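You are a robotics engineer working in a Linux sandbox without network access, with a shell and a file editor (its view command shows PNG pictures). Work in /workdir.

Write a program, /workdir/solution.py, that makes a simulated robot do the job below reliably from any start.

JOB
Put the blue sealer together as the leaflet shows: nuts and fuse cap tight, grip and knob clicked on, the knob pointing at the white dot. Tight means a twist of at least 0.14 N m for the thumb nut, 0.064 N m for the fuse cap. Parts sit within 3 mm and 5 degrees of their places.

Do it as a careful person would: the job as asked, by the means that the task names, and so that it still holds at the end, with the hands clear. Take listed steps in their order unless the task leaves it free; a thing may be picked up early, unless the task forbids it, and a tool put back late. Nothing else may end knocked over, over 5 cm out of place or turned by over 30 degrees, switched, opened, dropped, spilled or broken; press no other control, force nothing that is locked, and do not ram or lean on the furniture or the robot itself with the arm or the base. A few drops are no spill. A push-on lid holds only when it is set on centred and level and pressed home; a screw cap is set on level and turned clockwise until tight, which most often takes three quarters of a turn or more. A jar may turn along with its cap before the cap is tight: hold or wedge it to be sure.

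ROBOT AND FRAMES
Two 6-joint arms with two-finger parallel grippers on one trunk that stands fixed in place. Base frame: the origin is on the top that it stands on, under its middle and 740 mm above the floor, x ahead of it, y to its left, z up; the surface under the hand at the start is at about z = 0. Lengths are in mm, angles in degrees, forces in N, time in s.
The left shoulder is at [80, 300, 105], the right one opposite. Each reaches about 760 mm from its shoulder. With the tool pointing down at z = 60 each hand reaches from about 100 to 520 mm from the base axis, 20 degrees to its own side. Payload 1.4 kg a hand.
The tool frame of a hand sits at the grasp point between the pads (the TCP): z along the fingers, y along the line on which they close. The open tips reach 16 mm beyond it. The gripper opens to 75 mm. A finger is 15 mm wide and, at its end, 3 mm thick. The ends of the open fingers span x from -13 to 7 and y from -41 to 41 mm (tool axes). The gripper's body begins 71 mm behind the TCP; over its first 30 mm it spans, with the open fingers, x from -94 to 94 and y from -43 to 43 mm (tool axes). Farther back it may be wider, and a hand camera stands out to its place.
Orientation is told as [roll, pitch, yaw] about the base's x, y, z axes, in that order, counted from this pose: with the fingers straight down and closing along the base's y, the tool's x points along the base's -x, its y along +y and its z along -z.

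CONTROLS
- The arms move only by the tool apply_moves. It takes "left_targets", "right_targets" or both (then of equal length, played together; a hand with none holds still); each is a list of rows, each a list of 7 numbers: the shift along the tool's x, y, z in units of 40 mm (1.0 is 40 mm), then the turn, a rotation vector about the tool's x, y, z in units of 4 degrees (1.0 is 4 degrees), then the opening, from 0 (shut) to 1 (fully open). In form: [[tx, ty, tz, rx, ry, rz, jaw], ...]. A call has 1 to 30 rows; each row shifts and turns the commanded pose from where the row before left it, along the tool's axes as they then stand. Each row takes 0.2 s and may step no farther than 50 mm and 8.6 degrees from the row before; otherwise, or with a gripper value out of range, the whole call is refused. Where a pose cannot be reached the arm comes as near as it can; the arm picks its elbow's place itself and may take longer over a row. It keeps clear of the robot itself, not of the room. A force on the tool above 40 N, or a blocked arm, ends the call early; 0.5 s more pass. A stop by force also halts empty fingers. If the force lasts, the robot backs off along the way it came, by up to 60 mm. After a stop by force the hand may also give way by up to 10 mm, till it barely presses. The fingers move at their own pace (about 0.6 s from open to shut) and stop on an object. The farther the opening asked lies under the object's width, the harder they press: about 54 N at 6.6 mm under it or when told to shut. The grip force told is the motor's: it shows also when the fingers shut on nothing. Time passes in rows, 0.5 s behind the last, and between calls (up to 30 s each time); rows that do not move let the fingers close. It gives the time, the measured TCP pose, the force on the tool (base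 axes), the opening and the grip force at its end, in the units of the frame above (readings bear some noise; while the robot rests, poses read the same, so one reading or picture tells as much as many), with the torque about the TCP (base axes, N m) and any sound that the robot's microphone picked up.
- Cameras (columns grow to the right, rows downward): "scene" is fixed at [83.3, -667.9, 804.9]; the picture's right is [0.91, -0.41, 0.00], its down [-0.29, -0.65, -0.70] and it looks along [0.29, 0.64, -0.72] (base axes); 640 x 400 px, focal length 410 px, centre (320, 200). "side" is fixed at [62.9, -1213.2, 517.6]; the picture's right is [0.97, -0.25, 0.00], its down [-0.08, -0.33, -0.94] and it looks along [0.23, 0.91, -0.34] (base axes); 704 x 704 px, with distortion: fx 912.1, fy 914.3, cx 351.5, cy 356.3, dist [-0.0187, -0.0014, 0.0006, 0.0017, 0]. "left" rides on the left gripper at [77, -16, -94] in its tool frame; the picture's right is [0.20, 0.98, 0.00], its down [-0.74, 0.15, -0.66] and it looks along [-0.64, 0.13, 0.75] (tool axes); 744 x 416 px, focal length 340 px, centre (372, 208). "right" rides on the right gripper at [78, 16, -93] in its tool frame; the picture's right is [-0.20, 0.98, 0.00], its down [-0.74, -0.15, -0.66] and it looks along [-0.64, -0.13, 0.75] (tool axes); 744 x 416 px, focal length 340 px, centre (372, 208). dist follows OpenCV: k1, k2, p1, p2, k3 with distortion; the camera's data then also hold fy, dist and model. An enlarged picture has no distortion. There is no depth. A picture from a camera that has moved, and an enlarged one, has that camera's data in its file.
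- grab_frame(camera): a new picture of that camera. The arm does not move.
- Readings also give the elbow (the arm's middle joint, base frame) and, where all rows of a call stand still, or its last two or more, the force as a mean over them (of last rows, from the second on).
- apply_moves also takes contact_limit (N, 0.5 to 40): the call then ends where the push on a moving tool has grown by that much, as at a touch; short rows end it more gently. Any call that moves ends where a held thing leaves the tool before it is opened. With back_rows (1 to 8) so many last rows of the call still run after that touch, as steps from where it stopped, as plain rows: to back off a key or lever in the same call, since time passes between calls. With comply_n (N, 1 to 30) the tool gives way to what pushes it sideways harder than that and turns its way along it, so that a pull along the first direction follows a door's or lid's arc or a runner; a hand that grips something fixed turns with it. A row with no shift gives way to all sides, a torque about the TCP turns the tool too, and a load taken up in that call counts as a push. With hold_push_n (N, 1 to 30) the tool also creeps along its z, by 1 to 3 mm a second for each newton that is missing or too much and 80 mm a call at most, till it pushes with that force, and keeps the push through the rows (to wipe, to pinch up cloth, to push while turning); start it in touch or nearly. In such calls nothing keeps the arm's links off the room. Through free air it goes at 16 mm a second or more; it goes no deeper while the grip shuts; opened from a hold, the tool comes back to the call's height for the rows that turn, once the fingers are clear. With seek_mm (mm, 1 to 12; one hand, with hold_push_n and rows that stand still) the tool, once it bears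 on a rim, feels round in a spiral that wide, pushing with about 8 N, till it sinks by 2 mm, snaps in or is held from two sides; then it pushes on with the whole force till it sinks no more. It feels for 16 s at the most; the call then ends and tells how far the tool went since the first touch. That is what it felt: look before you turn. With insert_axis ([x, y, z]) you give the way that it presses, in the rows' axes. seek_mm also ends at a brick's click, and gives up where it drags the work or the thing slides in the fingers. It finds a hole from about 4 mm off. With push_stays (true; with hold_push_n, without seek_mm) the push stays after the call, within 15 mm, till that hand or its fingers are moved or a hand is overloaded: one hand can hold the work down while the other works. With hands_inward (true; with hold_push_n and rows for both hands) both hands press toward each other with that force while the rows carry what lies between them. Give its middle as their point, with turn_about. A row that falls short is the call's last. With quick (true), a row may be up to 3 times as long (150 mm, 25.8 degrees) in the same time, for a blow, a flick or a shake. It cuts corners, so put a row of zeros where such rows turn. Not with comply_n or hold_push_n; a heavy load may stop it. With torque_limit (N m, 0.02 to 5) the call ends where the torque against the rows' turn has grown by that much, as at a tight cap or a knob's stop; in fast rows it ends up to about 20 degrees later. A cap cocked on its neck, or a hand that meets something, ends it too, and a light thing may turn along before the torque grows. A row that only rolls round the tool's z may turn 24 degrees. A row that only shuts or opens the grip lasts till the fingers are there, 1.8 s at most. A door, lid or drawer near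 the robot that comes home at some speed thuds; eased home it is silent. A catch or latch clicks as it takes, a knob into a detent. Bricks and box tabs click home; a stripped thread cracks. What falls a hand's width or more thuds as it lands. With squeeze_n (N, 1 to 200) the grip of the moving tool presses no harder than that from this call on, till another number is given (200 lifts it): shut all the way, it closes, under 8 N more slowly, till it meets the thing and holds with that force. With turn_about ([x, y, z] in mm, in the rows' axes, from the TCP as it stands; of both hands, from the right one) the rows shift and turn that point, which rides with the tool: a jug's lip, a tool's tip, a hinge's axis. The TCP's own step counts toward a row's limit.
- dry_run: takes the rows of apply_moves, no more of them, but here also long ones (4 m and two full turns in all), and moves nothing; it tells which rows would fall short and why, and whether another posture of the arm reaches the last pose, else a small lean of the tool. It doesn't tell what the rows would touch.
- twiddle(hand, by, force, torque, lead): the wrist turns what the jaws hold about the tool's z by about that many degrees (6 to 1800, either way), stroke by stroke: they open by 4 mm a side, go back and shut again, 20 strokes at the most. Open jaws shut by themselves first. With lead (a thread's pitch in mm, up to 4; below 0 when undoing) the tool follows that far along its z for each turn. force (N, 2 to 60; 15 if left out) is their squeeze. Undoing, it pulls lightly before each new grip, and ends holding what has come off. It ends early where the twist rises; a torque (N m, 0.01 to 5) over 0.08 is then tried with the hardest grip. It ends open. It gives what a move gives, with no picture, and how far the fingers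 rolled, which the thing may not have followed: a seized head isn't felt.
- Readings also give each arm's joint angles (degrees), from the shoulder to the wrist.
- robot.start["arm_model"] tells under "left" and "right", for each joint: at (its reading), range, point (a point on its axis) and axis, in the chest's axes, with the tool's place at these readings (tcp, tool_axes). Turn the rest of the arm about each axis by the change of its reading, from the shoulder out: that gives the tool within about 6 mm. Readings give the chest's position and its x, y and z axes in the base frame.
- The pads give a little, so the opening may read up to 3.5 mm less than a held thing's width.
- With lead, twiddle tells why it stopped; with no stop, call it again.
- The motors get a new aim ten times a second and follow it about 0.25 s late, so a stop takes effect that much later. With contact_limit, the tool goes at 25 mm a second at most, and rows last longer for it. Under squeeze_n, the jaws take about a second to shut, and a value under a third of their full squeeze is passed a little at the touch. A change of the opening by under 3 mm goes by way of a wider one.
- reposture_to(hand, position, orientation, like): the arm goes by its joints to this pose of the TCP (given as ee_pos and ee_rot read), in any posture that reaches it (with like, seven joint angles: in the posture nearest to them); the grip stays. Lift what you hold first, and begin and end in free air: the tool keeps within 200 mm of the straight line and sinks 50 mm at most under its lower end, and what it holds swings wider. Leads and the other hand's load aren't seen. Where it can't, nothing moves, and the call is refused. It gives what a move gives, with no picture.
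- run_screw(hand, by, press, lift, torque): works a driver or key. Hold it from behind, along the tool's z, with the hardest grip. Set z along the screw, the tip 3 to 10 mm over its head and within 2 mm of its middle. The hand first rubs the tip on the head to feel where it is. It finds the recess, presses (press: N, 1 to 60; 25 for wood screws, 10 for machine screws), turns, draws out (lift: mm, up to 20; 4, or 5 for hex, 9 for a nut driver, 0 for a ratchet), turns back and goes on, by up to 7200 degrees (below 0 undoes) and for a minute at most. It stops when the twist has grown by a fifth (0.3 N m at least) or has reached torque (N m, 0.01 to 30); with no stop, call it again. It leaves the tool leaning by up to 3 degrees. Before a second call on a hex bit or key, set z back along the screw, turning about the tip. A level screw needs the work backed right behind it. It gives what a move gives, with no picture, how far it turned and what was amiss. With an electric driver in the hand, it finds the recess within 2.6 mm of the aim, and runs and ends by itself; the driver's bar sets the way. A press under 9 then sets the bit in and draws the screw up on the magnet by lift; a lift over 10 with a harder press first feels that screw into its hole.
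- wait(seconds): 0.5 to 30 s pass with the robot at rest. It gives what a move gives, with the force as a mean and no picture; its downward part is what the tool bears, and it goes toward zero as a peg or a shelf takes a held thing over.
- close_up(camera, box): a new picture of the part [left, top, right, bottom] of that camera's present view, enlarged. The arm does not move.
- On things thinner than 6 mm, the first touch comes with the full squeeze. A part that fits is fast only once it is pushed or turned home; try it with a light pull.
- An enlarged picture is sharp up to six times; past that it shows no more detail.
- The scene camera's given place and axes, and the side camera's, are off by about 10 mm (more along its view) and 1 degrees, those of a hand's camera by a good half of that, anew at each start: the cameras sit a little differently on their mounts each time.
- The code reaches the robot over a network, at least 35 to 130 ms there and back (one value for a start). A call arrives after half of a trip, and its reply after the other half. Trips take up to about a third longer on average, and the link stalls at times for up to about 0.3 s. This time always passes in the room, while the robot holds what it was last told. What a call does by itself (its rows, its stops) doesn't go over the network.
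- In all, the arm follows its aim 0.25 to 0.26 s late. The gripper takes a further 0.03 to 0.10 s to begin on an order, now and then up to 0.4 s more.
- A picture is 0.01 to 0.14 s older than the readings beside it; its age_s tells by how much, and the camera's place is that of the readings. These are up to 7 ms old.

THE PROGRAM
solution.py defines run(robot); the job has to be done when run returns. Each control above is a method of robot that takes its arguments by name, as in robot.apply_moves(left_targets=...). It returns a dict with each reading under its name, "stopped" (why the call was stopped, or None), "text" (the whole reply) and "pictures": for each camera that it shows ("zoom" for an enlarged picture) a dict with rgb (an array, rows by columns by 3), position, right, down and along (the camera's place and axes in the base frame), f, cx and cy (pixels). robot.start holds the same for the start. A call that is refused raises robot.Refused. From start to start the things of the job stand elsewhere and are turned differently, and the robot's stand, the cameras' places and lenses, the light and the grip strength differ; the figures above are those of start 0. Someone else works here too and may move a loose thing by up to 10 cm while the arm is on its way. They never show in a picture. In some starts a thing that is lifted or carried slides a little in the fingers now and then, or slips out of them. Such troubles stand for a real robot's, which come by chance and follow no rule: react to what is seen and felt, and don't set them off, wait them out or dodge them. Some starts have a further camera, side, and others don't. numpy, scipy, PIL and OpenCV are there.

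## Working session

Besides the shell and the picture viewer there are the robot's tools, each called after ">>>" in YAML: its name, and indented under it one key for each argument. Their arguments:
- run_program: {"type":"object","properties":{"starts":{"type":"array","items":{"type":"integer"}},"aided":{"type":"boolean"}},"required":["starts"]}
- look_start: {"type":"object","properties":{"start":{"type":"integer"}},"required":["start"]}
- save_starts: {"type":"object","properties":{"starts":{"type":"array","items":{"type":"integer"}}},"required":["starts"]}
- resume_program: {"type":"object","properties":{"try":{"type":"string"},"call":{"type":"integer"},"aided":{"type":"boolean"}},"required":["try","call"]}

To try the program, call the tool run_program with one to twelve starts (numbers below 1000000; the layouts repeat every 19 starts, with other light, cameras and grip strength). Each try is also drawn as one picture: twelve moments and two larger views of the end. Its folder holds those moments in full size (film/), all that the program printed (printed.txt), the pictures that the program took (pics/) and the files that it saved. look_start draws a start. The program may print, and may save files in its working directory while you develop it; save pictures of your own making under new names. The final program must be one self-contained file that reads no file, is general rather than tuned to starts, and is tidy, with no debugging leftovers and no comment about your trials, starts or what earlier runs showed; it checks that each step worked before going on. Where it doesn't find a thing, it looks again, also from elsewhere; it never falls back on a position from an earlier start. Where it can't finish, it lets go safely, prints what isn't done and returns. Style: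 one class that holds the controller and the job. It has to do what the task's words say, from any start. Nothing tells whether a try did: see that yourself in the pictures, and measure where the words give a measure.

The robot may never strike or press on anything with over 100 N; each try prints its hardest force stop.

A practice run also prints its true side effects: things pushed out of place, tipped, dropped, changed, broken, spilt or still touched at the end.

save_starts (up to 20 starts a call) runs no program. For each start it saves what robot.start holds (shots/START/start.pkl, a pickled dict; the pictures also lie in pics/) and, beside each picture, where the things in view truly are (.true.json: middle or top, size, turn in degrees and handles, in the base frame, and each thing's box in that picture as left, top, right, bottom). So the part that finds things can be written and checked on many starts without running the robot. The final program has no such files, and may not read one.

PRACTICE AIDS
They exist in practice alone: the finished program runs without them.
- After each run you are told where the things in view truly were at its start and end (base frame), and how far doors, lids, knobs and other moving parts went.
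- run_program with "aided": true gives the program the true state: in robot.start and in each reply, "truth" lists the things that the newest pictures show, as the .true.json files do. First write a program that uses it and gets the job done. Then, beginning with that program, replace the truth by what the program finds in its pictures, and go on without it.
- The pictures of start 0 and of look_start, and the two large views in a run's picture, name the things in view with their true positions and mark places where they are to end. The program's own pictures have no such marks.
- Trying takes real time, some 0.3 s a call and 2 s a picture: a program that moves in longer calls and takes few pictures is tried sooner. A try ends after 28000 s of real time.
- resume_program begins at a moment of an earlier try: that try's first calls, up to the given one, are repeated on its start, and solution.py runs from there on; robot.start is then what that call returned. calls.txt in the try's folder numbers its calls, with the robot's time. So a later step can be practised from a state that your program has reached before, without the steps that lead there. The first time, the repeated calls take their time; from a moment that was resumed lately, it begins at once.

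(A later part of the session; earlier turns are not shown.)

```bash
cd /workdir; cat src/e_find.py src/f_plan.py
```

```text
    # -------- finding things

    def screened(self, views, without=(), model=None):
        """The views, with all known things but some counted as blocking the sight."""
        things = [(bodies[:2], pose, 2.0) for bodies, pose in self.things(without) if bodies is not BOARD and bodies[0] is not (model or [None])[0]]
        return [SimpleNamespace(**{**vars(view), "blockers": view.blockers + things}) for view in views]

    def find_leaflet(self, views):
        found = []
        for y in (-100, 0, 100):
            foot = shift(self.base[0, 3] + 110, self.base[1, 3] + y)
            x, y, yaw = grid(spaced(96, 12), spaced(60, 12), spaced(9, 3)).T
            steps = step_between(foot @ LEANING, shift(x, y) @ foot @ turn(Z, yaw) @ LEANING)
            found.append(search(views, LEAFLET[:1], foot @ LEANING, steps, 6))
        pose, score = fit(views, LEAFLET[:1], max(found, key=lambda result: result[1])[0], (9, 9, 3, 0.2, 0.2, 3), 14)
        return pose if score > 0.45 else None

    def find_wall(self, views):
        """How far to the left the table ends at the wall, or None."""
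        first = self.base[1, 3] + 200
        flats = flattened(views, ((60, 660), (first, first + 400)), 0, 2)
        lines = -sum(edge_field(logs, TINTS["any"], 1) * share for logs, share in flats).real.mean(1)
        return first + 2 * np.argmax(lines > 0.9 * lines.max()) if lines.max() > 0.25 else None

    def spot(self, views, bodies, rest, period, area):
        """The poses and scores of what looks like a model that rests on the table, the best first."""
        radius = length(corners_of(bodies)[:, :2]).max()
        guesses = [guess for guess, _ in scan(views, bodies, rest, area, period, 6 if radius > 90 else 30)]
        if period == 360 and radius > 90:
            guesses += [guess @ turn(Z, 180) for guess in guesses]
        yaws = spaced(300 / radius * (radius > 30), 150 / radius)
        x, y, yaw = grid(spaced(7.5, 1.5), spaced(7.5, 1.5), yaws).T
        steps = step_between(rest, shift(x, y) @ turn(Z, yaw) @ rest)

        def mean(sightings):
            scores = sorted(score for score, _, _ in sightings)[-2:]
            return np.mean(scores) * (0.8 + 0.1 * len(scores)) if scores else 0

        def sighting(view, guess):
            guess = pointed(view, guess) if bodies is KNOB.bodies and guess[Z, Z] > 0.9 else guess
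            pose = fit([view], bodies, guess, (3, 3, 1, 0.3, 0.3, 4), 3, axes=SAME)[0]
            return likeness(view, bodies, pose), pose, view

        found = [[(*search([view], bodies, guess, steps, 1.1)[::-1], view) for view in best_views(views, bodies, guess, 3)] for guess in guesses]
        found = [[sighting(view, guess) for _, guess, view in sightings] for sightings in sorted(found, key=mean)[-12:] if sightings]
        return [(max(sightings, key=lambda seen: seen[0])[1], mean(sightings)) for sightings in sorted(found, key=mean)[::-1]]

    @property
    def board(self):
        return next((pose for bodies, pose in self.fixtures if bodies is BOARD), None)

    def work_area(self):
        return np.array([(15, self.limits[1, 0] - 20), (self.base[1, 3] - 480, self.limits[1, 1])])

    def doubts(self, kind, pose):
        """How often a close look has shown no such part at this place."""
        return sum(other is kind and length(apply(pose, kind.middle)[0] - place) < 15 for other, place in self.mistakes)

    def find_parts(self, views, kinds, area, least):
        """Looks through pictures for the parts whose places are not known."""
        for kind in kinds:
            missing = [part for part in self.parts if part.kind is kind and part.pose is None and part.in_hand is None]
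            if not missing:
                continue
            seen, fallen = self.screened(views), any(part.fallen for part in missing)
            levels = [(0, area)]
            if self.board is not None and (fallen or kind in (PIN, ELEMENT)):
                levels.append((14 if kind is ELEMENT else 8, np.transpose(extent(BOARD, self.board))[:2]))
            if fallen:
                levels += [(level, np.transpose(extent(BASE, self.base))[:2] + [-margin, margin])
                           for level, margin in [(BASE_HEIGHT, 15), (BASE_HEIGHT + 14, 15)] + [(BASE_HEIGHT / 2, 70)] * kind.long]
            found = [result for rest in kind.rests[:None if fallen else 1] for level, where in levels
                     for result in self.spot(seen, kind.bodies, shift(z=level) @ rest, kind.period if abs(rest[Z, Z]) > 0.9 else 360, where)]
            found = [(pose, score - 0.15 * self.doubts(kind, pose)) for pose, score in found]
            for pose, score in sorted(found, key=lambda result: -result[1]):
                room = self.gaps(apply(pose, kind.balls[[0, -1] if kind is ELEMENT else slice(None), :3]), 0, floor=False).min()
                self.note(kind.name, place_of(pose), score, room, pose[Z, :3])
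                if missing and room > (-3 if fallen else 2) and score > least:
                    missing.pop().pose = pose

    def look_round(self, hand, cells, unseen):
        """Takes a picture of those cells of the table that have been seen least."""
        self.park(OTHER[hand])
        self.go(hand, self.vantage(hand, cells, (260, 400), unseen + 1e-6)[0])
        return self.look(hand)

    def coverage(self, views, cells):
        """For each cell of the table, how much is left to be seen of it (1: all)."""
        unseen = 1.0 * (self.gaps(cells + 25 * UP, 0, self.parts, floor=False) > 0)
        for view in self.screened(views, self.parts):
            sight = place_of(view.camera) - cells
            seen = np.min([in_sight(view, cells + corner) for corner in grid([-15, 15], [-15, 15], [12])], 0)
            unseen *= 1 - 0.8 * seen * ((unit(sight)[:, 2] - 0.4) / 0.4).clip(0, 1) * (400 / length(sight)).clip(0, 1) ** 2
        return unseen

    def sweep(self, views, area, count):
        """Adds pictures of a part of the table, about `count` with each hand."""
        cells = grid(*(np.arange(low + 20, high - 10, 25) for low, high in area), [0])
        cells[(self.gaps(cells + 25 * UP, 0, self.parts, floor=False) < 0) & (length(cells - place_of(self.base)) < 185), Z] = BASE_HEIGHT
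        for hand in sorted(SIDES, key=lambda hand: abs(self.joints(hand) - PARKED).max() < 8):
            mine = cells[:, 1] * SIDES[hand] > -60
            for _ in range(round(2 * count * mine.mean())):
                views.append(self.look_round(hand, cells[mine], self.coverage(views, cells[mine]) ** 2))

    def survey(self):
        """Finds the leaflet, the wall, the board and the parts."""
        views, self.fixtures = self.survey_views, []
        self.limits[:, 1] = -600, max(self.limits[1, 1], self.base[1, 3] + 300)
        for _ in range(4):
            leaflet, wall = self.find_leaflet(self.screened(views)), self.find_wall(self.screened(views))
            if leaflet is not None and wall is not None:
                break
            self.sweep(views, self.work_area() + [(0, 0), (300, 150)], 1)
        else:
            raise Setback("the leaflet or the wall was not found")
        self.fixtures.append((LEAFLET, leaflet))
        self.limits[1, :2] = leaflet[0, 3] + 200, wall
        self.sweep(views, self.work_area(), 4)
        for least in (0.6, 0.5, 0.4):
            boards = [] if self.board is not None else self.spot(self.screened(views), BOARD, SAME, 360, self.work_area())
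            if boards and boards[0][1] > 0.45:
                self.fixtures.append((BOARD, boards[0][0]))
            self.find_parts(views, (LEVER, BAR, ELEMENT, GRIP, NUT, COVER, STRIP, KNOB, CAP, PIN), self.work_area(), least)
            self.recalibrate(views)
            if self.board is not None:
                next(part for part in self.parts if part.kind is FUSE).pose = self.board @ shift(-60, -30, 8)
            if all(part.pose is not None for part in self.parts):
                break
            self.sweep(views, self.work_area(), 2)
        self.limits[0, Z] = 0

    def refind(self, view, part, reach):
        """The pose of a part that lies within `reach` of where it was, and how well the picture shows it."""
        kind, pose = part.kind, part.pose
        view, = self.screened([view], [part])
        pixel = view.focal / length(place_of(view.camera) - place_of(pose))
        for size in (reach / 6, reach / 18):
            shifts, turns = grid(spaced(6.1 * size, size), spaced(6.1 * size, size), [0]), np.outer(spaced(4.1 * size * kind.long, size), UP)
            pose = jostled([view], kind, pose, 0.6 * size * pixel, shifts, turns)[0]
        pose = pointed(view, pose) if kind is KNOB and pose[Z, Z] > 0.9 else pose
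        pose = fit([view], kind.bodies, pose, (3, 3, 1.5, 0.4, 0.4, 4), max(4, 1.2 * pixel), axes=SAME)[0]
        return pose, likeness(view, kind.bodies, pose)

    def examine(self, part, hand):
        """Has a close look at a part from above, to make sure of it and of how it lies."""
        kind = part.kind
        points = apply(part.pose, grid(*np.linspace(kind.low - 6, kind.high + 6, 3).T))
        framed = points + (25 if part.fallen else 12) * unit(points - points.mean(0))
        self.park(OTHER[hand])
        self.jaw[hand] = FULL_OPENING
        self.go(hand, self.vantage(hand, points, (190, 270))[0])
        views = [self.look(hand, framed)]
        if part.fallen:
            self.go(hand, self.vantage(hand, points, (190, 300), eye=place_of(views[0].camera))[0])
            views.append(self.look(hand, framed))
            self.note("guess", kind.name, part.pose, [v.n for v in views], self.base)
            found = [identify(self.screened(views, [part]), kind, part.pose)]
        else:
            found = [self.refind(views[0], part, 12)]
            if kind is LEVER:
                part.pose = part.pose @ turn(Z, 180)
                found.append(self.refind(views[0], part, 12))
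        part.pose, score = max(found, key=lambda result: result[1])
        self.note("examined", kind.name, [result[1] for result in found], [v.n for v in views], part.pose, part.middle(), part.pose[Z, :3])
        if score < 0.35 - 0.05 * self.doubts(kind, part.pose) and (kind is not FUSE or part.fallen or self.setbacks > 1):
            self.mistakes.append((kind, part.middle()))
            part.lose()
        return part.pose is not None

    def locate(self, kind):
        """The loose parts of a kind. One that is missing is looked for where it was lost and, if need be, everywhere."""
        parts, views = [part for part in self.parts if part.kind is kind], []
        for reach, least in ((130, 0.5), (160, 0.4), (250, 0.4), (900, 0.45), (900, 0.4), (900, 0.3)):
            places = [part.lost_at for part in parts if part.pose is None and part.lost_at is not None]
            if any(part.pose is not None for part in parts) and (reach > 250 or not places):
                break
            area = self.work_area()
            if places:
                area = (places[0][:2, None] + [-reach, reach]).clip(area[:, :1], area[:, 1:])
            self.jaw = dict.fromkeys(SIDES, FULL_OPENING)
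            self.sweep(views, area, 1 + reach // 250)
            self.find_parts(views, [kind], area, least)
        if all(part.pose is None for part in parts):
            raise Setback(f"the {kind.name} was not found")
        return [part for part in parts if part.pose is not None]

    # -------- planning

    def toil(self, hand, tools, lift):
        """How hard it is for a hand to be at each of some poses and to lift from there."""
        steep = -tools[..., 2, 2] > 0.57
        toil, tools = np.full(steep.shape, np.inf), tools[steep]
        joints = joints_for(self.roots[hand], tools)
        leeway = np.min([self.leeway(hand, joints), self.leeway(hand, joints_for(self.roots[hand], shift(*lift) @ tools))]
                        + [abs(joints - posture).max(1) - 8 for posture in self.refused[hand]], 0)
        tilt = np.degrees(np.arccos(-tools[:, 2, 2].clip(-1, 1)))
        toil[steep] = np.where(leeway > 4, (tilt / 25) ** 2 + (1 - leeway / 20).clip(0) ** 2 + (joints[:, 5] / 150) ** 2, np.inf)
        return toil

    def rate(self, hand, tools, extra, openings, lifts, part):
        """The costs of some poses of the tool, if the hand keeps clear of all but a part after each of the lifts.
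        Only the most promising are worked out. After setbacks chance has a say, so that other ways are tried."""
        toil = self.toil(hand, tools, lifts[-1]) + extra + self.random.random(tools.shape[:-2]) * min(self.setbacks / 2, 2)
        costs, ranked = np.full(toil.shape, np.inf), np.argsort(toil, axis=None)[:np.isfinite(toil).sum()]
        for first in range(0, len(ranked), 400):
            some = np.unravel_index(ranked[first:first + 400], toil.shape)
            clear = np.min([self.clearance(hand, joints_for(self.roots[hand], shift(*lift) @ tools[some]),
                                           np.broadcast_to(openings, toil.shape)[some], (), [part], PARKED) for lift in lifts], 0)
            costs[some] = toil[some] + np.where(clear > 0.3, 2 / clear.clip(1), np.inf)
            if np.isfinite(costs).sum() > 100:
                break
        return costs

    def options(self, hand, part, pose, lifts, room, allowed=True):
        """For each grasp, the cost at the best of a part's like poses, with `room` beside the part, and that pose."""
        kind = part.kind
        poses = pose @ kind.turns
        costs = self.rate(hand, poses[:, None] @ kind.grasps, np.where(allowed, kind.awkward / 2, np.inf), kind.widths + 2 * room, lifts, part)
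        return costs.min(0), poses[costs.argmin(0)]

    def taking(self, hand, part, pose):
        return self.options(hand, part, pose, np.outer([0, 20], UP), 4)

    def fitting(self, hand, part, goal):
        kind = part.kind
        return self.options(hand, part, self.base @ goal, np.outer([kind.drop, kind.entry + 8], self.base[:3, :3] @ kind.way), 2, ~kind.rough)

    def resting_places(self, part, rest):
        """Poses on the table where a part may be set down, well clear of all else."""
        kind, middle = part.kind, 0.6 * self.base[1, 3]
        x, y, yaw = self.random.uniform((130, middle - 300, 0), (480, middle + 300, 360), (700, 3)).T
        poses = shift(x, y) @ turn(Z, yaw) @ rest
        gaps = self.gaps(apply(poses, kind.balls[:, :3]), kind.balls[:, 3], [part], floor=False).min(1)
        return poses[(gaps > 22) & (y > self.base[1, 3] - 330)][:200]

    def meeting(self, hand, part, grasp, other):
        """A low posture in which a hand holds a part by one grasp so that the other hand can take it by another."""
        kind, poses = part.kind, shift(*self.random.uniform((170, -220, 70), (450, 220, 240), (12000, 3)).T)
        poses[:, :3, :3] = Rotation.from_quat(self.random.normal(size=(len(poses), 4))).as_matrix()
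        postures = {who: np.array([joints_for(self.roots[who], poses @ tool @ shift(z=-back)) for back in (0, 55)])
                    for who, tool in ((hand, grasp), (OTHER[hand], other))}
        leeway = np.min([self.leeway(who, joints).min(0) for who, joints in postures.items()], 0)
        over_base = self.gaps(place_of(poses) * [1, 1, 0], 0, self.parts, floor=False) < 60
        load = np.c_[apply(inverse(grasp), kind.balls[:, :3]), kind.balls[:, 3]]
        for i in np.argsort(np.where(leeway > 10, poses[:, Z, 3] - 3 * leeway.clip(0, 25) + 50 * over_base, np.inf))[:min(60, (leeway > 10).sum())]:
            arms = [arm_balls(who, self.roots[who], joints[:1, i], kind.width + 10) for who, joints in postures.items()]
            if apart(*arms[0], arms[1][0][0], arms[1][1])[0] > -1 and all(
                    self.clearance(who, joints[:, i], FULL_OPENING, load if who == hand else (), [part], PARKED).min() > 18
                    for who, joints in postures.items()):
                return postures[hand][0, i]
        return None

    def handover(self, hand, part, costs, onward):
        """The best way for a hand to take a part and pass it to the other, given what each grasp costs either."""
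        kind, pairs = part.kind, []
        turned, second = grid(range(len(kind.turns)), np.flatnonzero(np.isfinite(onward))).astype(int).T
        others = kind.turns[turned] @ kind.grasps[second]
        middles, radii = hand_balls(OTHER[hand], kind.widths[second] + 12)
        for first in np.argsort(costs)[:min(16, np.isfinite(costs).sum())]:
            mine, sizes = hand_balls(hand, kind.widths[first] + 8)
            room = apart(apply(others, middles), radii, apply(kind.squared[first], mine), sizes)
            total = costs[first] + onward[second] + np.where(room > 0.5, 8 / room.clip(1), np.inf)
            pairs += [(total[i], first, i) for i in np.argsort(total)[:3] if np.isfinite(total[i])]
        for cost, first, i in sorted(pairs)[:12]:
            posture = self.meeting(hand, part, kind.squared[first], others[i])
            if posture is not None:
                return SimpleNamespace(cost=cost, grasp=first, posture=posture, turned=kind.turns[turned[i]], second=second[i])
        return None

    def plan(self, parts, goal):
        """Which of some like parts to take next, with which hand and grasp, and where to put it: at its goal or,
        where a new grasp does better, on the table or into the other hand. None if there is no way."""
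        kind, plans = parts[0].kind, []
        fits = {hand: self.fitting(hand, parts[0], goal) for hand in SIDES}
        takes = {(part, hand): self.taking(hand, part, part.pose) for part in parts for hand in SIDES}
        toppled = [part for part in parts if part.pose[Z, Z] < 0.7 and kind is not PIN]
        unsure = toppled if kind is KNOB else []

        def consider(puts, extra, final):
            for (part, hand), (costs, poses) in takes.items():
                total = costs + puts[hand][0] + (np.inf if final and part in unsure else extra)
                best = total.argmin()
                plans.append(SimpleNamespace(cost=total[best], part=part, hand=hand, grasp=best, start=poses[best],
                                             end=puts[hand][1][best], final=final, passing=None))

        def roughly(hand, costs):
            best = np.argsort(costs)[:40]
            tools = (places[:, None] @ kind.turns[::2 - kind.long])[:, :, None] @ kind.grasps[best]
            return (self.toil(hand, tools, 20 * UP) + costs[best]).min((1, 2))

        consider(fits, 0, True)
        if min(plan.cost for plan in plans) > 4 and kind is not FUSE:
            places = self.resting_places(parts[0], kind.rests[0])
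            there = np.min([roughly(hand, costs) for (_, hand), (costs, _) in takes.items()], 0)
            onward = np.min([roughly(hand, fits[hand][0]) for hand in SIDES], 0)
            for place in places[np.argsort(there + onward.clip(0, 20))[:5]]:
                puts = {hand: self.taking(hand, parts[0], place) for hand in SIDES}
                consider(puts, 1.5 + min(20, *((puts[hand][0] + fits[hand][0]).min() for hand in SIDES)), False)
        for (part, hand), (costs, poses) in takes.items():
            if min(plan.cost for plan in plans) > costs.min() + 9 and (part in toppled or kind is FUSE):
                onward, ends = fits[OTHER[hand]]
                spare = np.where(kind.rough | (kind is FUSE), np.inf, 6 + kind.awkward + 3 * (1 + kind.grasps[:, Z, Z]))
                passing = self.handover(hand, part, costs, spare if part in unsure else np.minimum(onward, spare))
                if passing is not None:
                    plans.append(SimpleNamespace(
                        cost=passing.cost + 6, part=part, hand=hand, grasp=passing.grasp, start=poses[passing.grasp], passing=passing,
                        end=ends[passing.second], final=np.isfinite(onward[passing.second]) and part not in unsure))
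        return min((plan for plan in plans if np.isfinite(plan.cost)), key=lambda plan: plan.cost, default=None)
```

```bash
cd /workdir; cat src/g_handle.py
```

```text
    # -------- handling

    def surroundings(self, kind, pose, margin):
        return apply(pose, grid(*np.transpose([kind.low - margin, kind.high + margin])))

    def open_for(self, hand, posture, openings, enough, without=()):
        """Chooses the widest of some openings that leaves the hand room enough in a posture, else the roomiest."""
        openings = np.minimum(openings, FULL_OPENING)
        self.jaw[hand] = openings[self.clearance(hand, [posture] * len(openings), openings, (), without).clip(None, enough).argmax()]

    def approach(self, hand, part, pose, grasp):
        """Brings the open hand in front of a part."""
        posture = self.posture(hand, pose @ part.kind.grasps[grasp] @ shift(z=-45))
        self.open_for(hand, posture, part.kind.widths[grasp] + np.arange(40, 7, -8), 8)
        self.go(hand, posture)

    def enclose(self, hand, part, pose, grasp):
        """Brings the open fingers round a part."""
        kind, tool = part.kind, pose @ part.kind.grasps[grasp]
        self.open_for(hand, self.posture(hand, tool), kind.widths[grasp] + np.arange(14, 5, -2), 3, [part])
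        tips, back = apply(kind.grasps[grasp], TIP * UP)[0], -kind.grasps[grasp][:3, Z]
        deep = np.clip((np.where(back > 0, kind.high - tips, tips - kind.low) / abs(back).clip(1e-3)).min() + 4, 7, 22)
        self.glide(hand, tool @ shift(z=-deep - 10), pace=8)
        self.arrive(hand, tool @ shift(z=-deep), 1.3)
        self.glide(hand, tool, pace=2.5)

    def feel_table(self, hand, part):
        """The table's height beside a part that the fingers are round, as their tips feel it, if they can get there."""
        tool, tips = self.tool(hand), grid((-4.7, 3.8), (self.jaw[hand] / 2 + 1) * np.array([-1, 1]), [TIP])
        height = apply(tool, tips)[:, Z].min()
        if height > 13 or self.clearance(hand, self.posture(hand, shift(z=2 - height) @ tool), self.jaw[hand], (), [part])[0] < 0.3:
            return None
        self.glide(hand, shift(z=-height - 7) @ tool, pace=2.5)
        return apply(self.tool(hand), tips)[:, Z].min()

    def clasp(self, hand, part, pose, grasp):
        """Shuts the fingers on a part and checks that they have it."""
        kind = part.kind
        self.grip(hand, 0, squeeze_n=kind.squeeze)
        self.note("gripped", kind.name, self.opening(hand), step_between(pose @ kind.grasps[grasp], self.tool(hand)))
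        if not max(kind.widths[grasp] - 4.5, 1) < self.opening(hand) < kind.widths[grasp] + 4:
            self.mistakes.append((kind, apply(pose, kind.middle)[0]))
            if part.pose is not None:
                part.lose()
            raise Setback(f"the {kind.name} was not caught")
        part.pose, part.grasp, part.in_hand = None, grasp, between_pads(inverse(self.tool(hand)) @ pose, kind.squared[grasp])
        self.load[hand] = part

    def take(self, hand, part, pose, grasp):
        """Takes hold of a part where it lies."""
        kind, part.pose = part.kind, pose
        self.park(OTHER[hand])
        self.approach(hand, part, pose, grasp)
        view = self.look(hand, self.surroundings(kind, pose, 14))
        pose, score = self.refind(view, part, 7)
        self.note("before", kind.name, score, step_between(part.pose, pose), view.n, pose)
        if score < (0.25 if kind is not FUSE else 0.1):
            raise Setback(f"the {kind.name} is not where it was")
        part.pose = pose
        self.enclose(hand, part, pose, grasp)
        bottom = extent(kind.bodies, pose)[0][Z]
        table = self.feel_table(hand, part) if bottom < 4 else None
        self.note("table", table, bottom)
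        if table is not None:
            sight = place_of(view.camera) - part.middle()
            pose = shift(*sight * (min(table, 6) - bottom) / sight[Z]) @ pose
            self.enclose(hand, part, pose, grasp)
        self.clasp(hand, part, pose, grasp)

    def lift(self, hand):
        self.glide(hand, shift(z=16) @ self.tool(hand))
        self.glide(hand, shift(z=26) @ self.tool(hand), pace=10)

    def hand_over(self, hand, passing):
        """Passes a hand's load to the other hand."""
        taker, part = OTHER[hand], self.load[hand]
        self.go(hand, passing.posture)
        self.approach(taker, part, self.tool(hand) @ part.in_hand @ passing.turned, passing.second)
        tool = self.tool(hand)
        points = np.vstack([self.surroundings(part.kind, tool @ part.in_hand, 12), apply(tool, grid((-30, 10), (-30, 30), [-20]))])
        mine, theirs = ([self.look(who), self.look(who, points)] for who in (hand, taker))
        bodies = hand_bodies(self.opening(hand)) + placed(part.kind.bodies, part.in_hand, True)
        bare = [SimpleNamespace(**{**vars(view), "blockers": view.blockers[:2]}) for view in theirs]
        seen = search(bare[:1], bodies, tool, grid(*[spaced(12, 1.5)] * 3, [0], [0], [0]), 2.5)[0]
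        seen, score = fit(bare, bodies, tool, (6, 6, 6, 1, 1, 1), 8, seen)
        self.note("passing", part.kind.name, score, step_between(tool, seen), [v.n for v in mine + theirs], tool, seen, part.in_hand, self.opening(hand))
        for view in theirs:
            view.camera = tool @ inverse(seen) @ view.camera
        self.sight_load(hand, mine + theirs)
        pose = seen @ part.in_hand @ passing.turned
        self.enclose(taker, part, pose, passing.second)
        self.clasp(taker, part, pose, passing.second)
        self.load[hand] = None
        self.back_off(hand)
        self.park(hand)

    def sight_base(self, hand, points):
        """A whole picture, one enlarged round some points, and the base's pose as they show it."""
        views = [self.look(hand), self.look(hand, points)]
        loads = [(part.kind.bodies, self.tool(holder) @ part.in_hand, 2.0) for holder, part in self.load.items() if part is not None]
        seen = [SimpleNamespace(**{**vars(view), "blockers": view.blockers + loads}) for view in views]
        guess, slack = levelled(self.base, BASE_HEIGHT), (12, 12, 5, 0.8, 0.8, 3)
        pose = search(seen[:1], self.sealer, self.base, steps_round(self.base, seen[0], spaced(12, 1), spaced(4, 4), yaw=spaced(3, 1.5)), 1.5)[0]
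        pose = fit(seen[:1], self.sealer, guess, slack, 6, pose)[0]
        pose, score = fit(seen, self.sealer, guess, slack, 5, pose)
        self.note("base", score, step_between(guess, pose), views[0].n, pose)
        self.base_lost = score < 0.4
        if self.base_lost:
            raise Setback("the base was not made out")
        return views, pose

    def observe(self, hand, points, watched=True):
        """Pictures of work on the base from the working hand and from the other, brought into line by the base."""
        views, self.base = self.sight_base(hand, points)
        if watched:
            more, base = self.sight_base(OTHER[hand], points)
            for view in more:
                view.camera = self.base @ inverse(base) @ view.camera
            views += more
        for view in views:
            view.blockers = view.blockers + [(self.sealer, self.base, -0.5)]
        return views

    def watch(self, hand, kind, pose, across=True):
        """Sends a hand to where its camera sees a part from above, or from another side than the other hand's does."""
        points = apply(pose, grid(np.linspace(kind.low[X], kind.high[X], 5), [0], [kind.high[Z]]))
        eye = place_of(self.tool(OTHER[hand]) @ self.mount[OTHER[hand]]) if across else None
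        self.jaw[hand] = FULL_OPENING
        self.go(hand, self.vantage(hand, np.vstack([points, points - 15 * UP]), (200, 400) if across else (170, 260), eye=eye)[0])

    def gather(self, kind, pose):
        """Sends both hands to look at a place on the base, and tells the one that looks from above."""
        hand = self.nearest(place_of(pose))
        self.park(OTHER[hand])
        self.watch(hand, kind, pose, False)
        self.watch(OTHER[hand], kind, pose)
        return hand

    def sight_part(self, views, kind, guess, trials, slack, axes):
        """Fits a part to pairs of whole and enlarged pictures: near a guess or, if that is clearly better,
        near the best of some trial motions, which are tried in turns."""
        pose = guess
        for motions in trials:
            pose = search(views[1::2], kind.bodies, pose, step_between(pose, motions @ pose), 3)[0]
        fits = [fit(views if kind.long else views[1::2], kind.bodies, guess, slack, 6, start, axes) for start in (guess, pose)]
        pose, score = fits[fits[1][1] > fits[0][1] + 0.03]
        return pointed(views[1], pose) if kind is KNOB and pose[Z, Z] > 0.9 else pose, score

    def sight_load(self, hand, views):
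        """Brings up to date how a part sits in the hand."""
        part, tool = self.load[hand], self.tool(hand)
        kind, pinch = part.kind, tool @ PINCH
        guess = tool @ between_pads(part.in_hand, kind.squared[part.grasp])
        x, z, tilt = grid(spaced(7.2, 0.8), spaced(6.4, 0.8), spaced(12, 1.5)).T
        slack, axes = ((3, 1.2, 2, 0.05, 2, 1.5), guess) if kind.long else ((3, 1, 2, 0.3, 2, 0.3), tool)
        pose, score = self.sight_part(views, kind, guess, [pinch @ shift(x, 0, z) @ turn(Y, tilt) @ inverse(pinch)], slack, axes)
        self.note("load", kind.name, score, step_between(pinch, pose @ inverse(guess) @ pinch), [v.n for v in views], pose, self.base, [likeness(v, kind.bodies, pose) for v in views[1::2]])
        if score > 0.4:
            part.in_hand = inverse(tool) @ pose

    def tool_for(self, hand, goal, lift):
        """The tool's pose that holds its load `lift` short of a goal on the base."""
        part = self.load[hand]
        return self.base @ shift(*lift * part.kind.way) @ goal @ inverse(part.in_hand)

    def misses(self, kind, pose, goal):
        """How far a part's ends are from their places at most: along the way that it comes, and across it."""
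        gaps = apply(inverse(self.base) @ pose, kind.ends) - apply(goal, kind.ends)
        askew = 0.6 * abs(yaw_of(inverse(self.base @ goal) @ pose)) if kind is KNOB else 0
        return (gaps @ kind.way).max(), max(length(np.cross(gaps, kind.way)).max(), askew)

    def at_place(self, kind, middle, goal):
        """Whether a part with its middle there is in its place, or partly so."""
        gap = apply(inverse(self.base), middle)[0] - apply(goal, kind.middle)[0]
        return gap @ kind.way < kind.entry + 2 and length(np.cross(gap, kind.way)) < 7

    def measure(self, hand, goal):
        """Looks at the load and the base, and tells how the load misses its goal."""
        part = self.load[hand]
        points = [self.surroundings(part.kind, pose, 8) for pose in (self.base @ goal, self.tool(hand) @ part.in_hand)]
        self.sight_load(hand, self.observe(hand, np.vstack(points)))
        self.note("misses", *self.misses(part.kind, self.tool(hand) @ part.in_hand, goal), step_between(self.base @ goal, self.tool(hand) @ part.in_hand))
        return self.misses(part.kind, self.tool(hand) @ part.in_hand, goal)

    def inspect(self, hand, part, goal, watched=True):
        """Looks how a part that has been let go misses its goal."""
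        kind, place = part.kind, self.base @ goal
        self.grip(hand, FULL_OPENING)
        views = self.observe(hand, self.surroundings(kind, place, 14), watched)
        place = self.base @ goal
        lift, x, y, yaw = grid(np.arange(-2, kind.entry + 2), spaced(4 * watched * (not kind.long), 1), spaced(4 * watched, 1),
                               spaced(600 / kind.high[X] * kind.long, 70 / kind.high[X])).T
        trials = [self.base @ shift(*np.outer(lift, kind.way).T) @ goal @ shift(x, y) @ turn(Z, yaw) @ inverse(place),
                  place @ shift(spaced(12 * kind.long, 0.7)) @ inverse(place)]
        slack = (3, 3, 4, 2 - 1.5 * kind.long, 2, 4) if watched else (0.3, 0.3, 4, 1, 1, 4)
        part.pose, score = self.sight_part(views, kind, place, trials, slack, place)
        self.note("inspect", kind.name, score, step_between(place, part.pose), [v.n for v in views], part.pose, self.base, [likeness(v, kind.bodies, part.pose) for v in views[1::2]])
        if score < 0.35:
            part.lose()
            return np.inf, np.inf
        return self.misses(kind, part.pose, goal)

    def back_off(self, hand):
        """Opens the fingers a little and draws them back."""
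        self.grip(hand, self.opening(hand) + 9)
        self.glide(hand, self.tool(hand) @ shift(z=-14), pace=3)
        self.glide(hand, self.tool(hand) @ shift(z=-28), pace=10)

    def let_go(self, hand):
        part, self.load[hand] = self.load[hand], None
        part.pose, part.in_hand = self.tool(hand) @ part.in_hand, None
        self.back_off(hand)

    def set_down(self, hand, pose):
        """Stands the load on the table."""
        part = self.load[hand]
        tool = pose @ inverse(part.in_hand)
        self.go(hand, self.posture(hand, shift(z=28) @ tool))
        self.glide(hand, shift(z=-3) @ tool)
        self.let_go(hand)
        part.pose, part.fallen = pose, part.fallen and part.kind.rough[part.grasp]

    def put_away(self, hand):
        """Sets the load down wherever that is easy, upright if it can be."""
        part = self.load[hand]
        self.park(OTHER[hand])
        for rest in part.kind.rests:
            poses = self.resting_places(part, rest)[:, None] @ part.kind.turns
            far = length(place_of(poses) - place_of(self.tool(hand))) / 300
            costs = self.rate(hand, poses @ inverse(part.in_hand), far, self.opening(hand) + 9, np.outer([1.5, 28], UP), part)
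            if np.isfinite(costs).any():
                return self.set_down(hand, poses[np.unravel_index(costs.argmin(), costs.shape)])
        raise Setback(f"there is no place for the {part.kind.name}")

    def rub(self, part, spots, moves):
        """Sets the shut fingertips on the handiest of some spots on a part and slides them through some moves."""
        yaw, tilt, lean = grid(np.arange(0, 360, 30), spaced(50, 10), spaced(45, 15)).T
        tools = shift(*spots.T)[:, None] @ turn(Z, yaw) @ turn(Y, tilt) @ turn(X, lean) @ DOWN @ shift(z=-TIP)
        lifts = np.array([3 * UP, moves[-1] + 3 * UP, 25 * UP])
        costs = {hand: self.rate(hand, tools, np.arange(len(spots))[:, None] / 2, 0, lifts, part) for hand in SIDES}
        hand = min(SIDES, key=lambda hand: costs[hand].min())
        if not np.isfinite(costs[hand]).any():
            raise Setback(f"the {part.kind.name} can't be reached")
        tool = tools[np.unravel_index(costs[hand].argmin(), costs[hand].shape)]
        self.park(OTHER[hand])
        self.jaw[hand] = FULL_OPENING / 2
        self.go(hand, self.posture(hand, shift(z=25) @ tool @ shift(z=-20)))
        before = part.pose
        part.pose = self.refind(self.look(hand, self.surroundings(part.kind, before, 14)), part, 7)[0]
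        tool = shift(*place_of(part.pose) - place_of(before)) @ tool
        self.jaw[hand] = 0
        self.glide(hand, shift(z=20) @ tool, pace=8)
        self.arrive(hand, shift(z=12) @ tool, 1.3)
        self.glide(hand, *shift(*(np.vstack([0 * UP, moves]) - 7 * UP).T) @ tool, pace=2.5)
        self.glide(hand, shift(z=25) @ self.tool(hand), pace=6)

    def drag(self, part):
        """Slides a part that no hand can take toward where there is more room and the reach is shorter."""
        kind, angles = part.kind, np.arange(16) * np.pi / 8
        moves = 55 * np.c_[np.cos(angles), np.sin(angles), 0 * angles]
        points = apply(part.pose, kind.balls[:, :3]) + np.multiply.outer([0.2, 0.6, 1], moves)[:, :, None]
        room = self.gaps(points, 0, [part], floor=False).min(2).clip(None, 45).sum(0)
        reach = np.min([abs(length(part.middle() + moves - place_of(root)) - 300).clip(100) for root in self.roots.values()], 0)
        move = moves[(room - reach + self.random.random(16) * 8 * self.setbacks).argmax()]
        spots = apply(part.pose, kind.middle + np.outer([0, -0.3, 0.3, -0.6, 0.6][:1 + 4 * kind.long], (kind.high - kind.middle) * (1, 0, 0)))
        self.rub(part, spots + (extent(kind.bodies[:1], part.pose)[1][Z] - part.middle()[Z]) * UP, [move])
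        part.pose = shift(*move) @ part.pose
        part.lose()

    def fetch(self, kind, goal, part=None):
        """Gets a part into a hand in a grasp that suits its goal. Tells the hand and how the part is to be turned there."""
        for _ in range(7):
            parts = self.locate(kind) if part is None or part.pose is None else [part]
            plan = self.plan(parts, goal)
            part = parts[0] if plan is None else plan.part
            there = self.at_place(kind, part.middle(), goal)
            if not there:
                if not self.examine(part, self.nearest(part.middle()) if plan is None else plan.hand):
                    continue
                plan = self.plan([part], goal)
            if plan is None:
                self.drag(part)
                continue
            self.note("plan", kind.name, plan.hand, plan.cost, plan.final, plan.passing is not None, -(plan.start @ kind.grasps[plan.grasp])[2, 2], kind.rough[plan.grasp])
            hand, end = plan.hand, inverse(self.base) @ plan.end
            self.take(hand, part, plan.start, plan.grasp)
            if not (there and plan.final):
                self.lift(hand)
            if plan.passing is not None:
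                self.hand_over(hand, plan.passing)
                hand = OTHER[hand]
            if plan.final:
                return hand, end
            if plan.passing is None:
                self.set_down(hand, plan.end)
            else:
                self.put_away(hand)
        raise Setback(f"the {kind.name} could not be taken in a way that suits its place")
```

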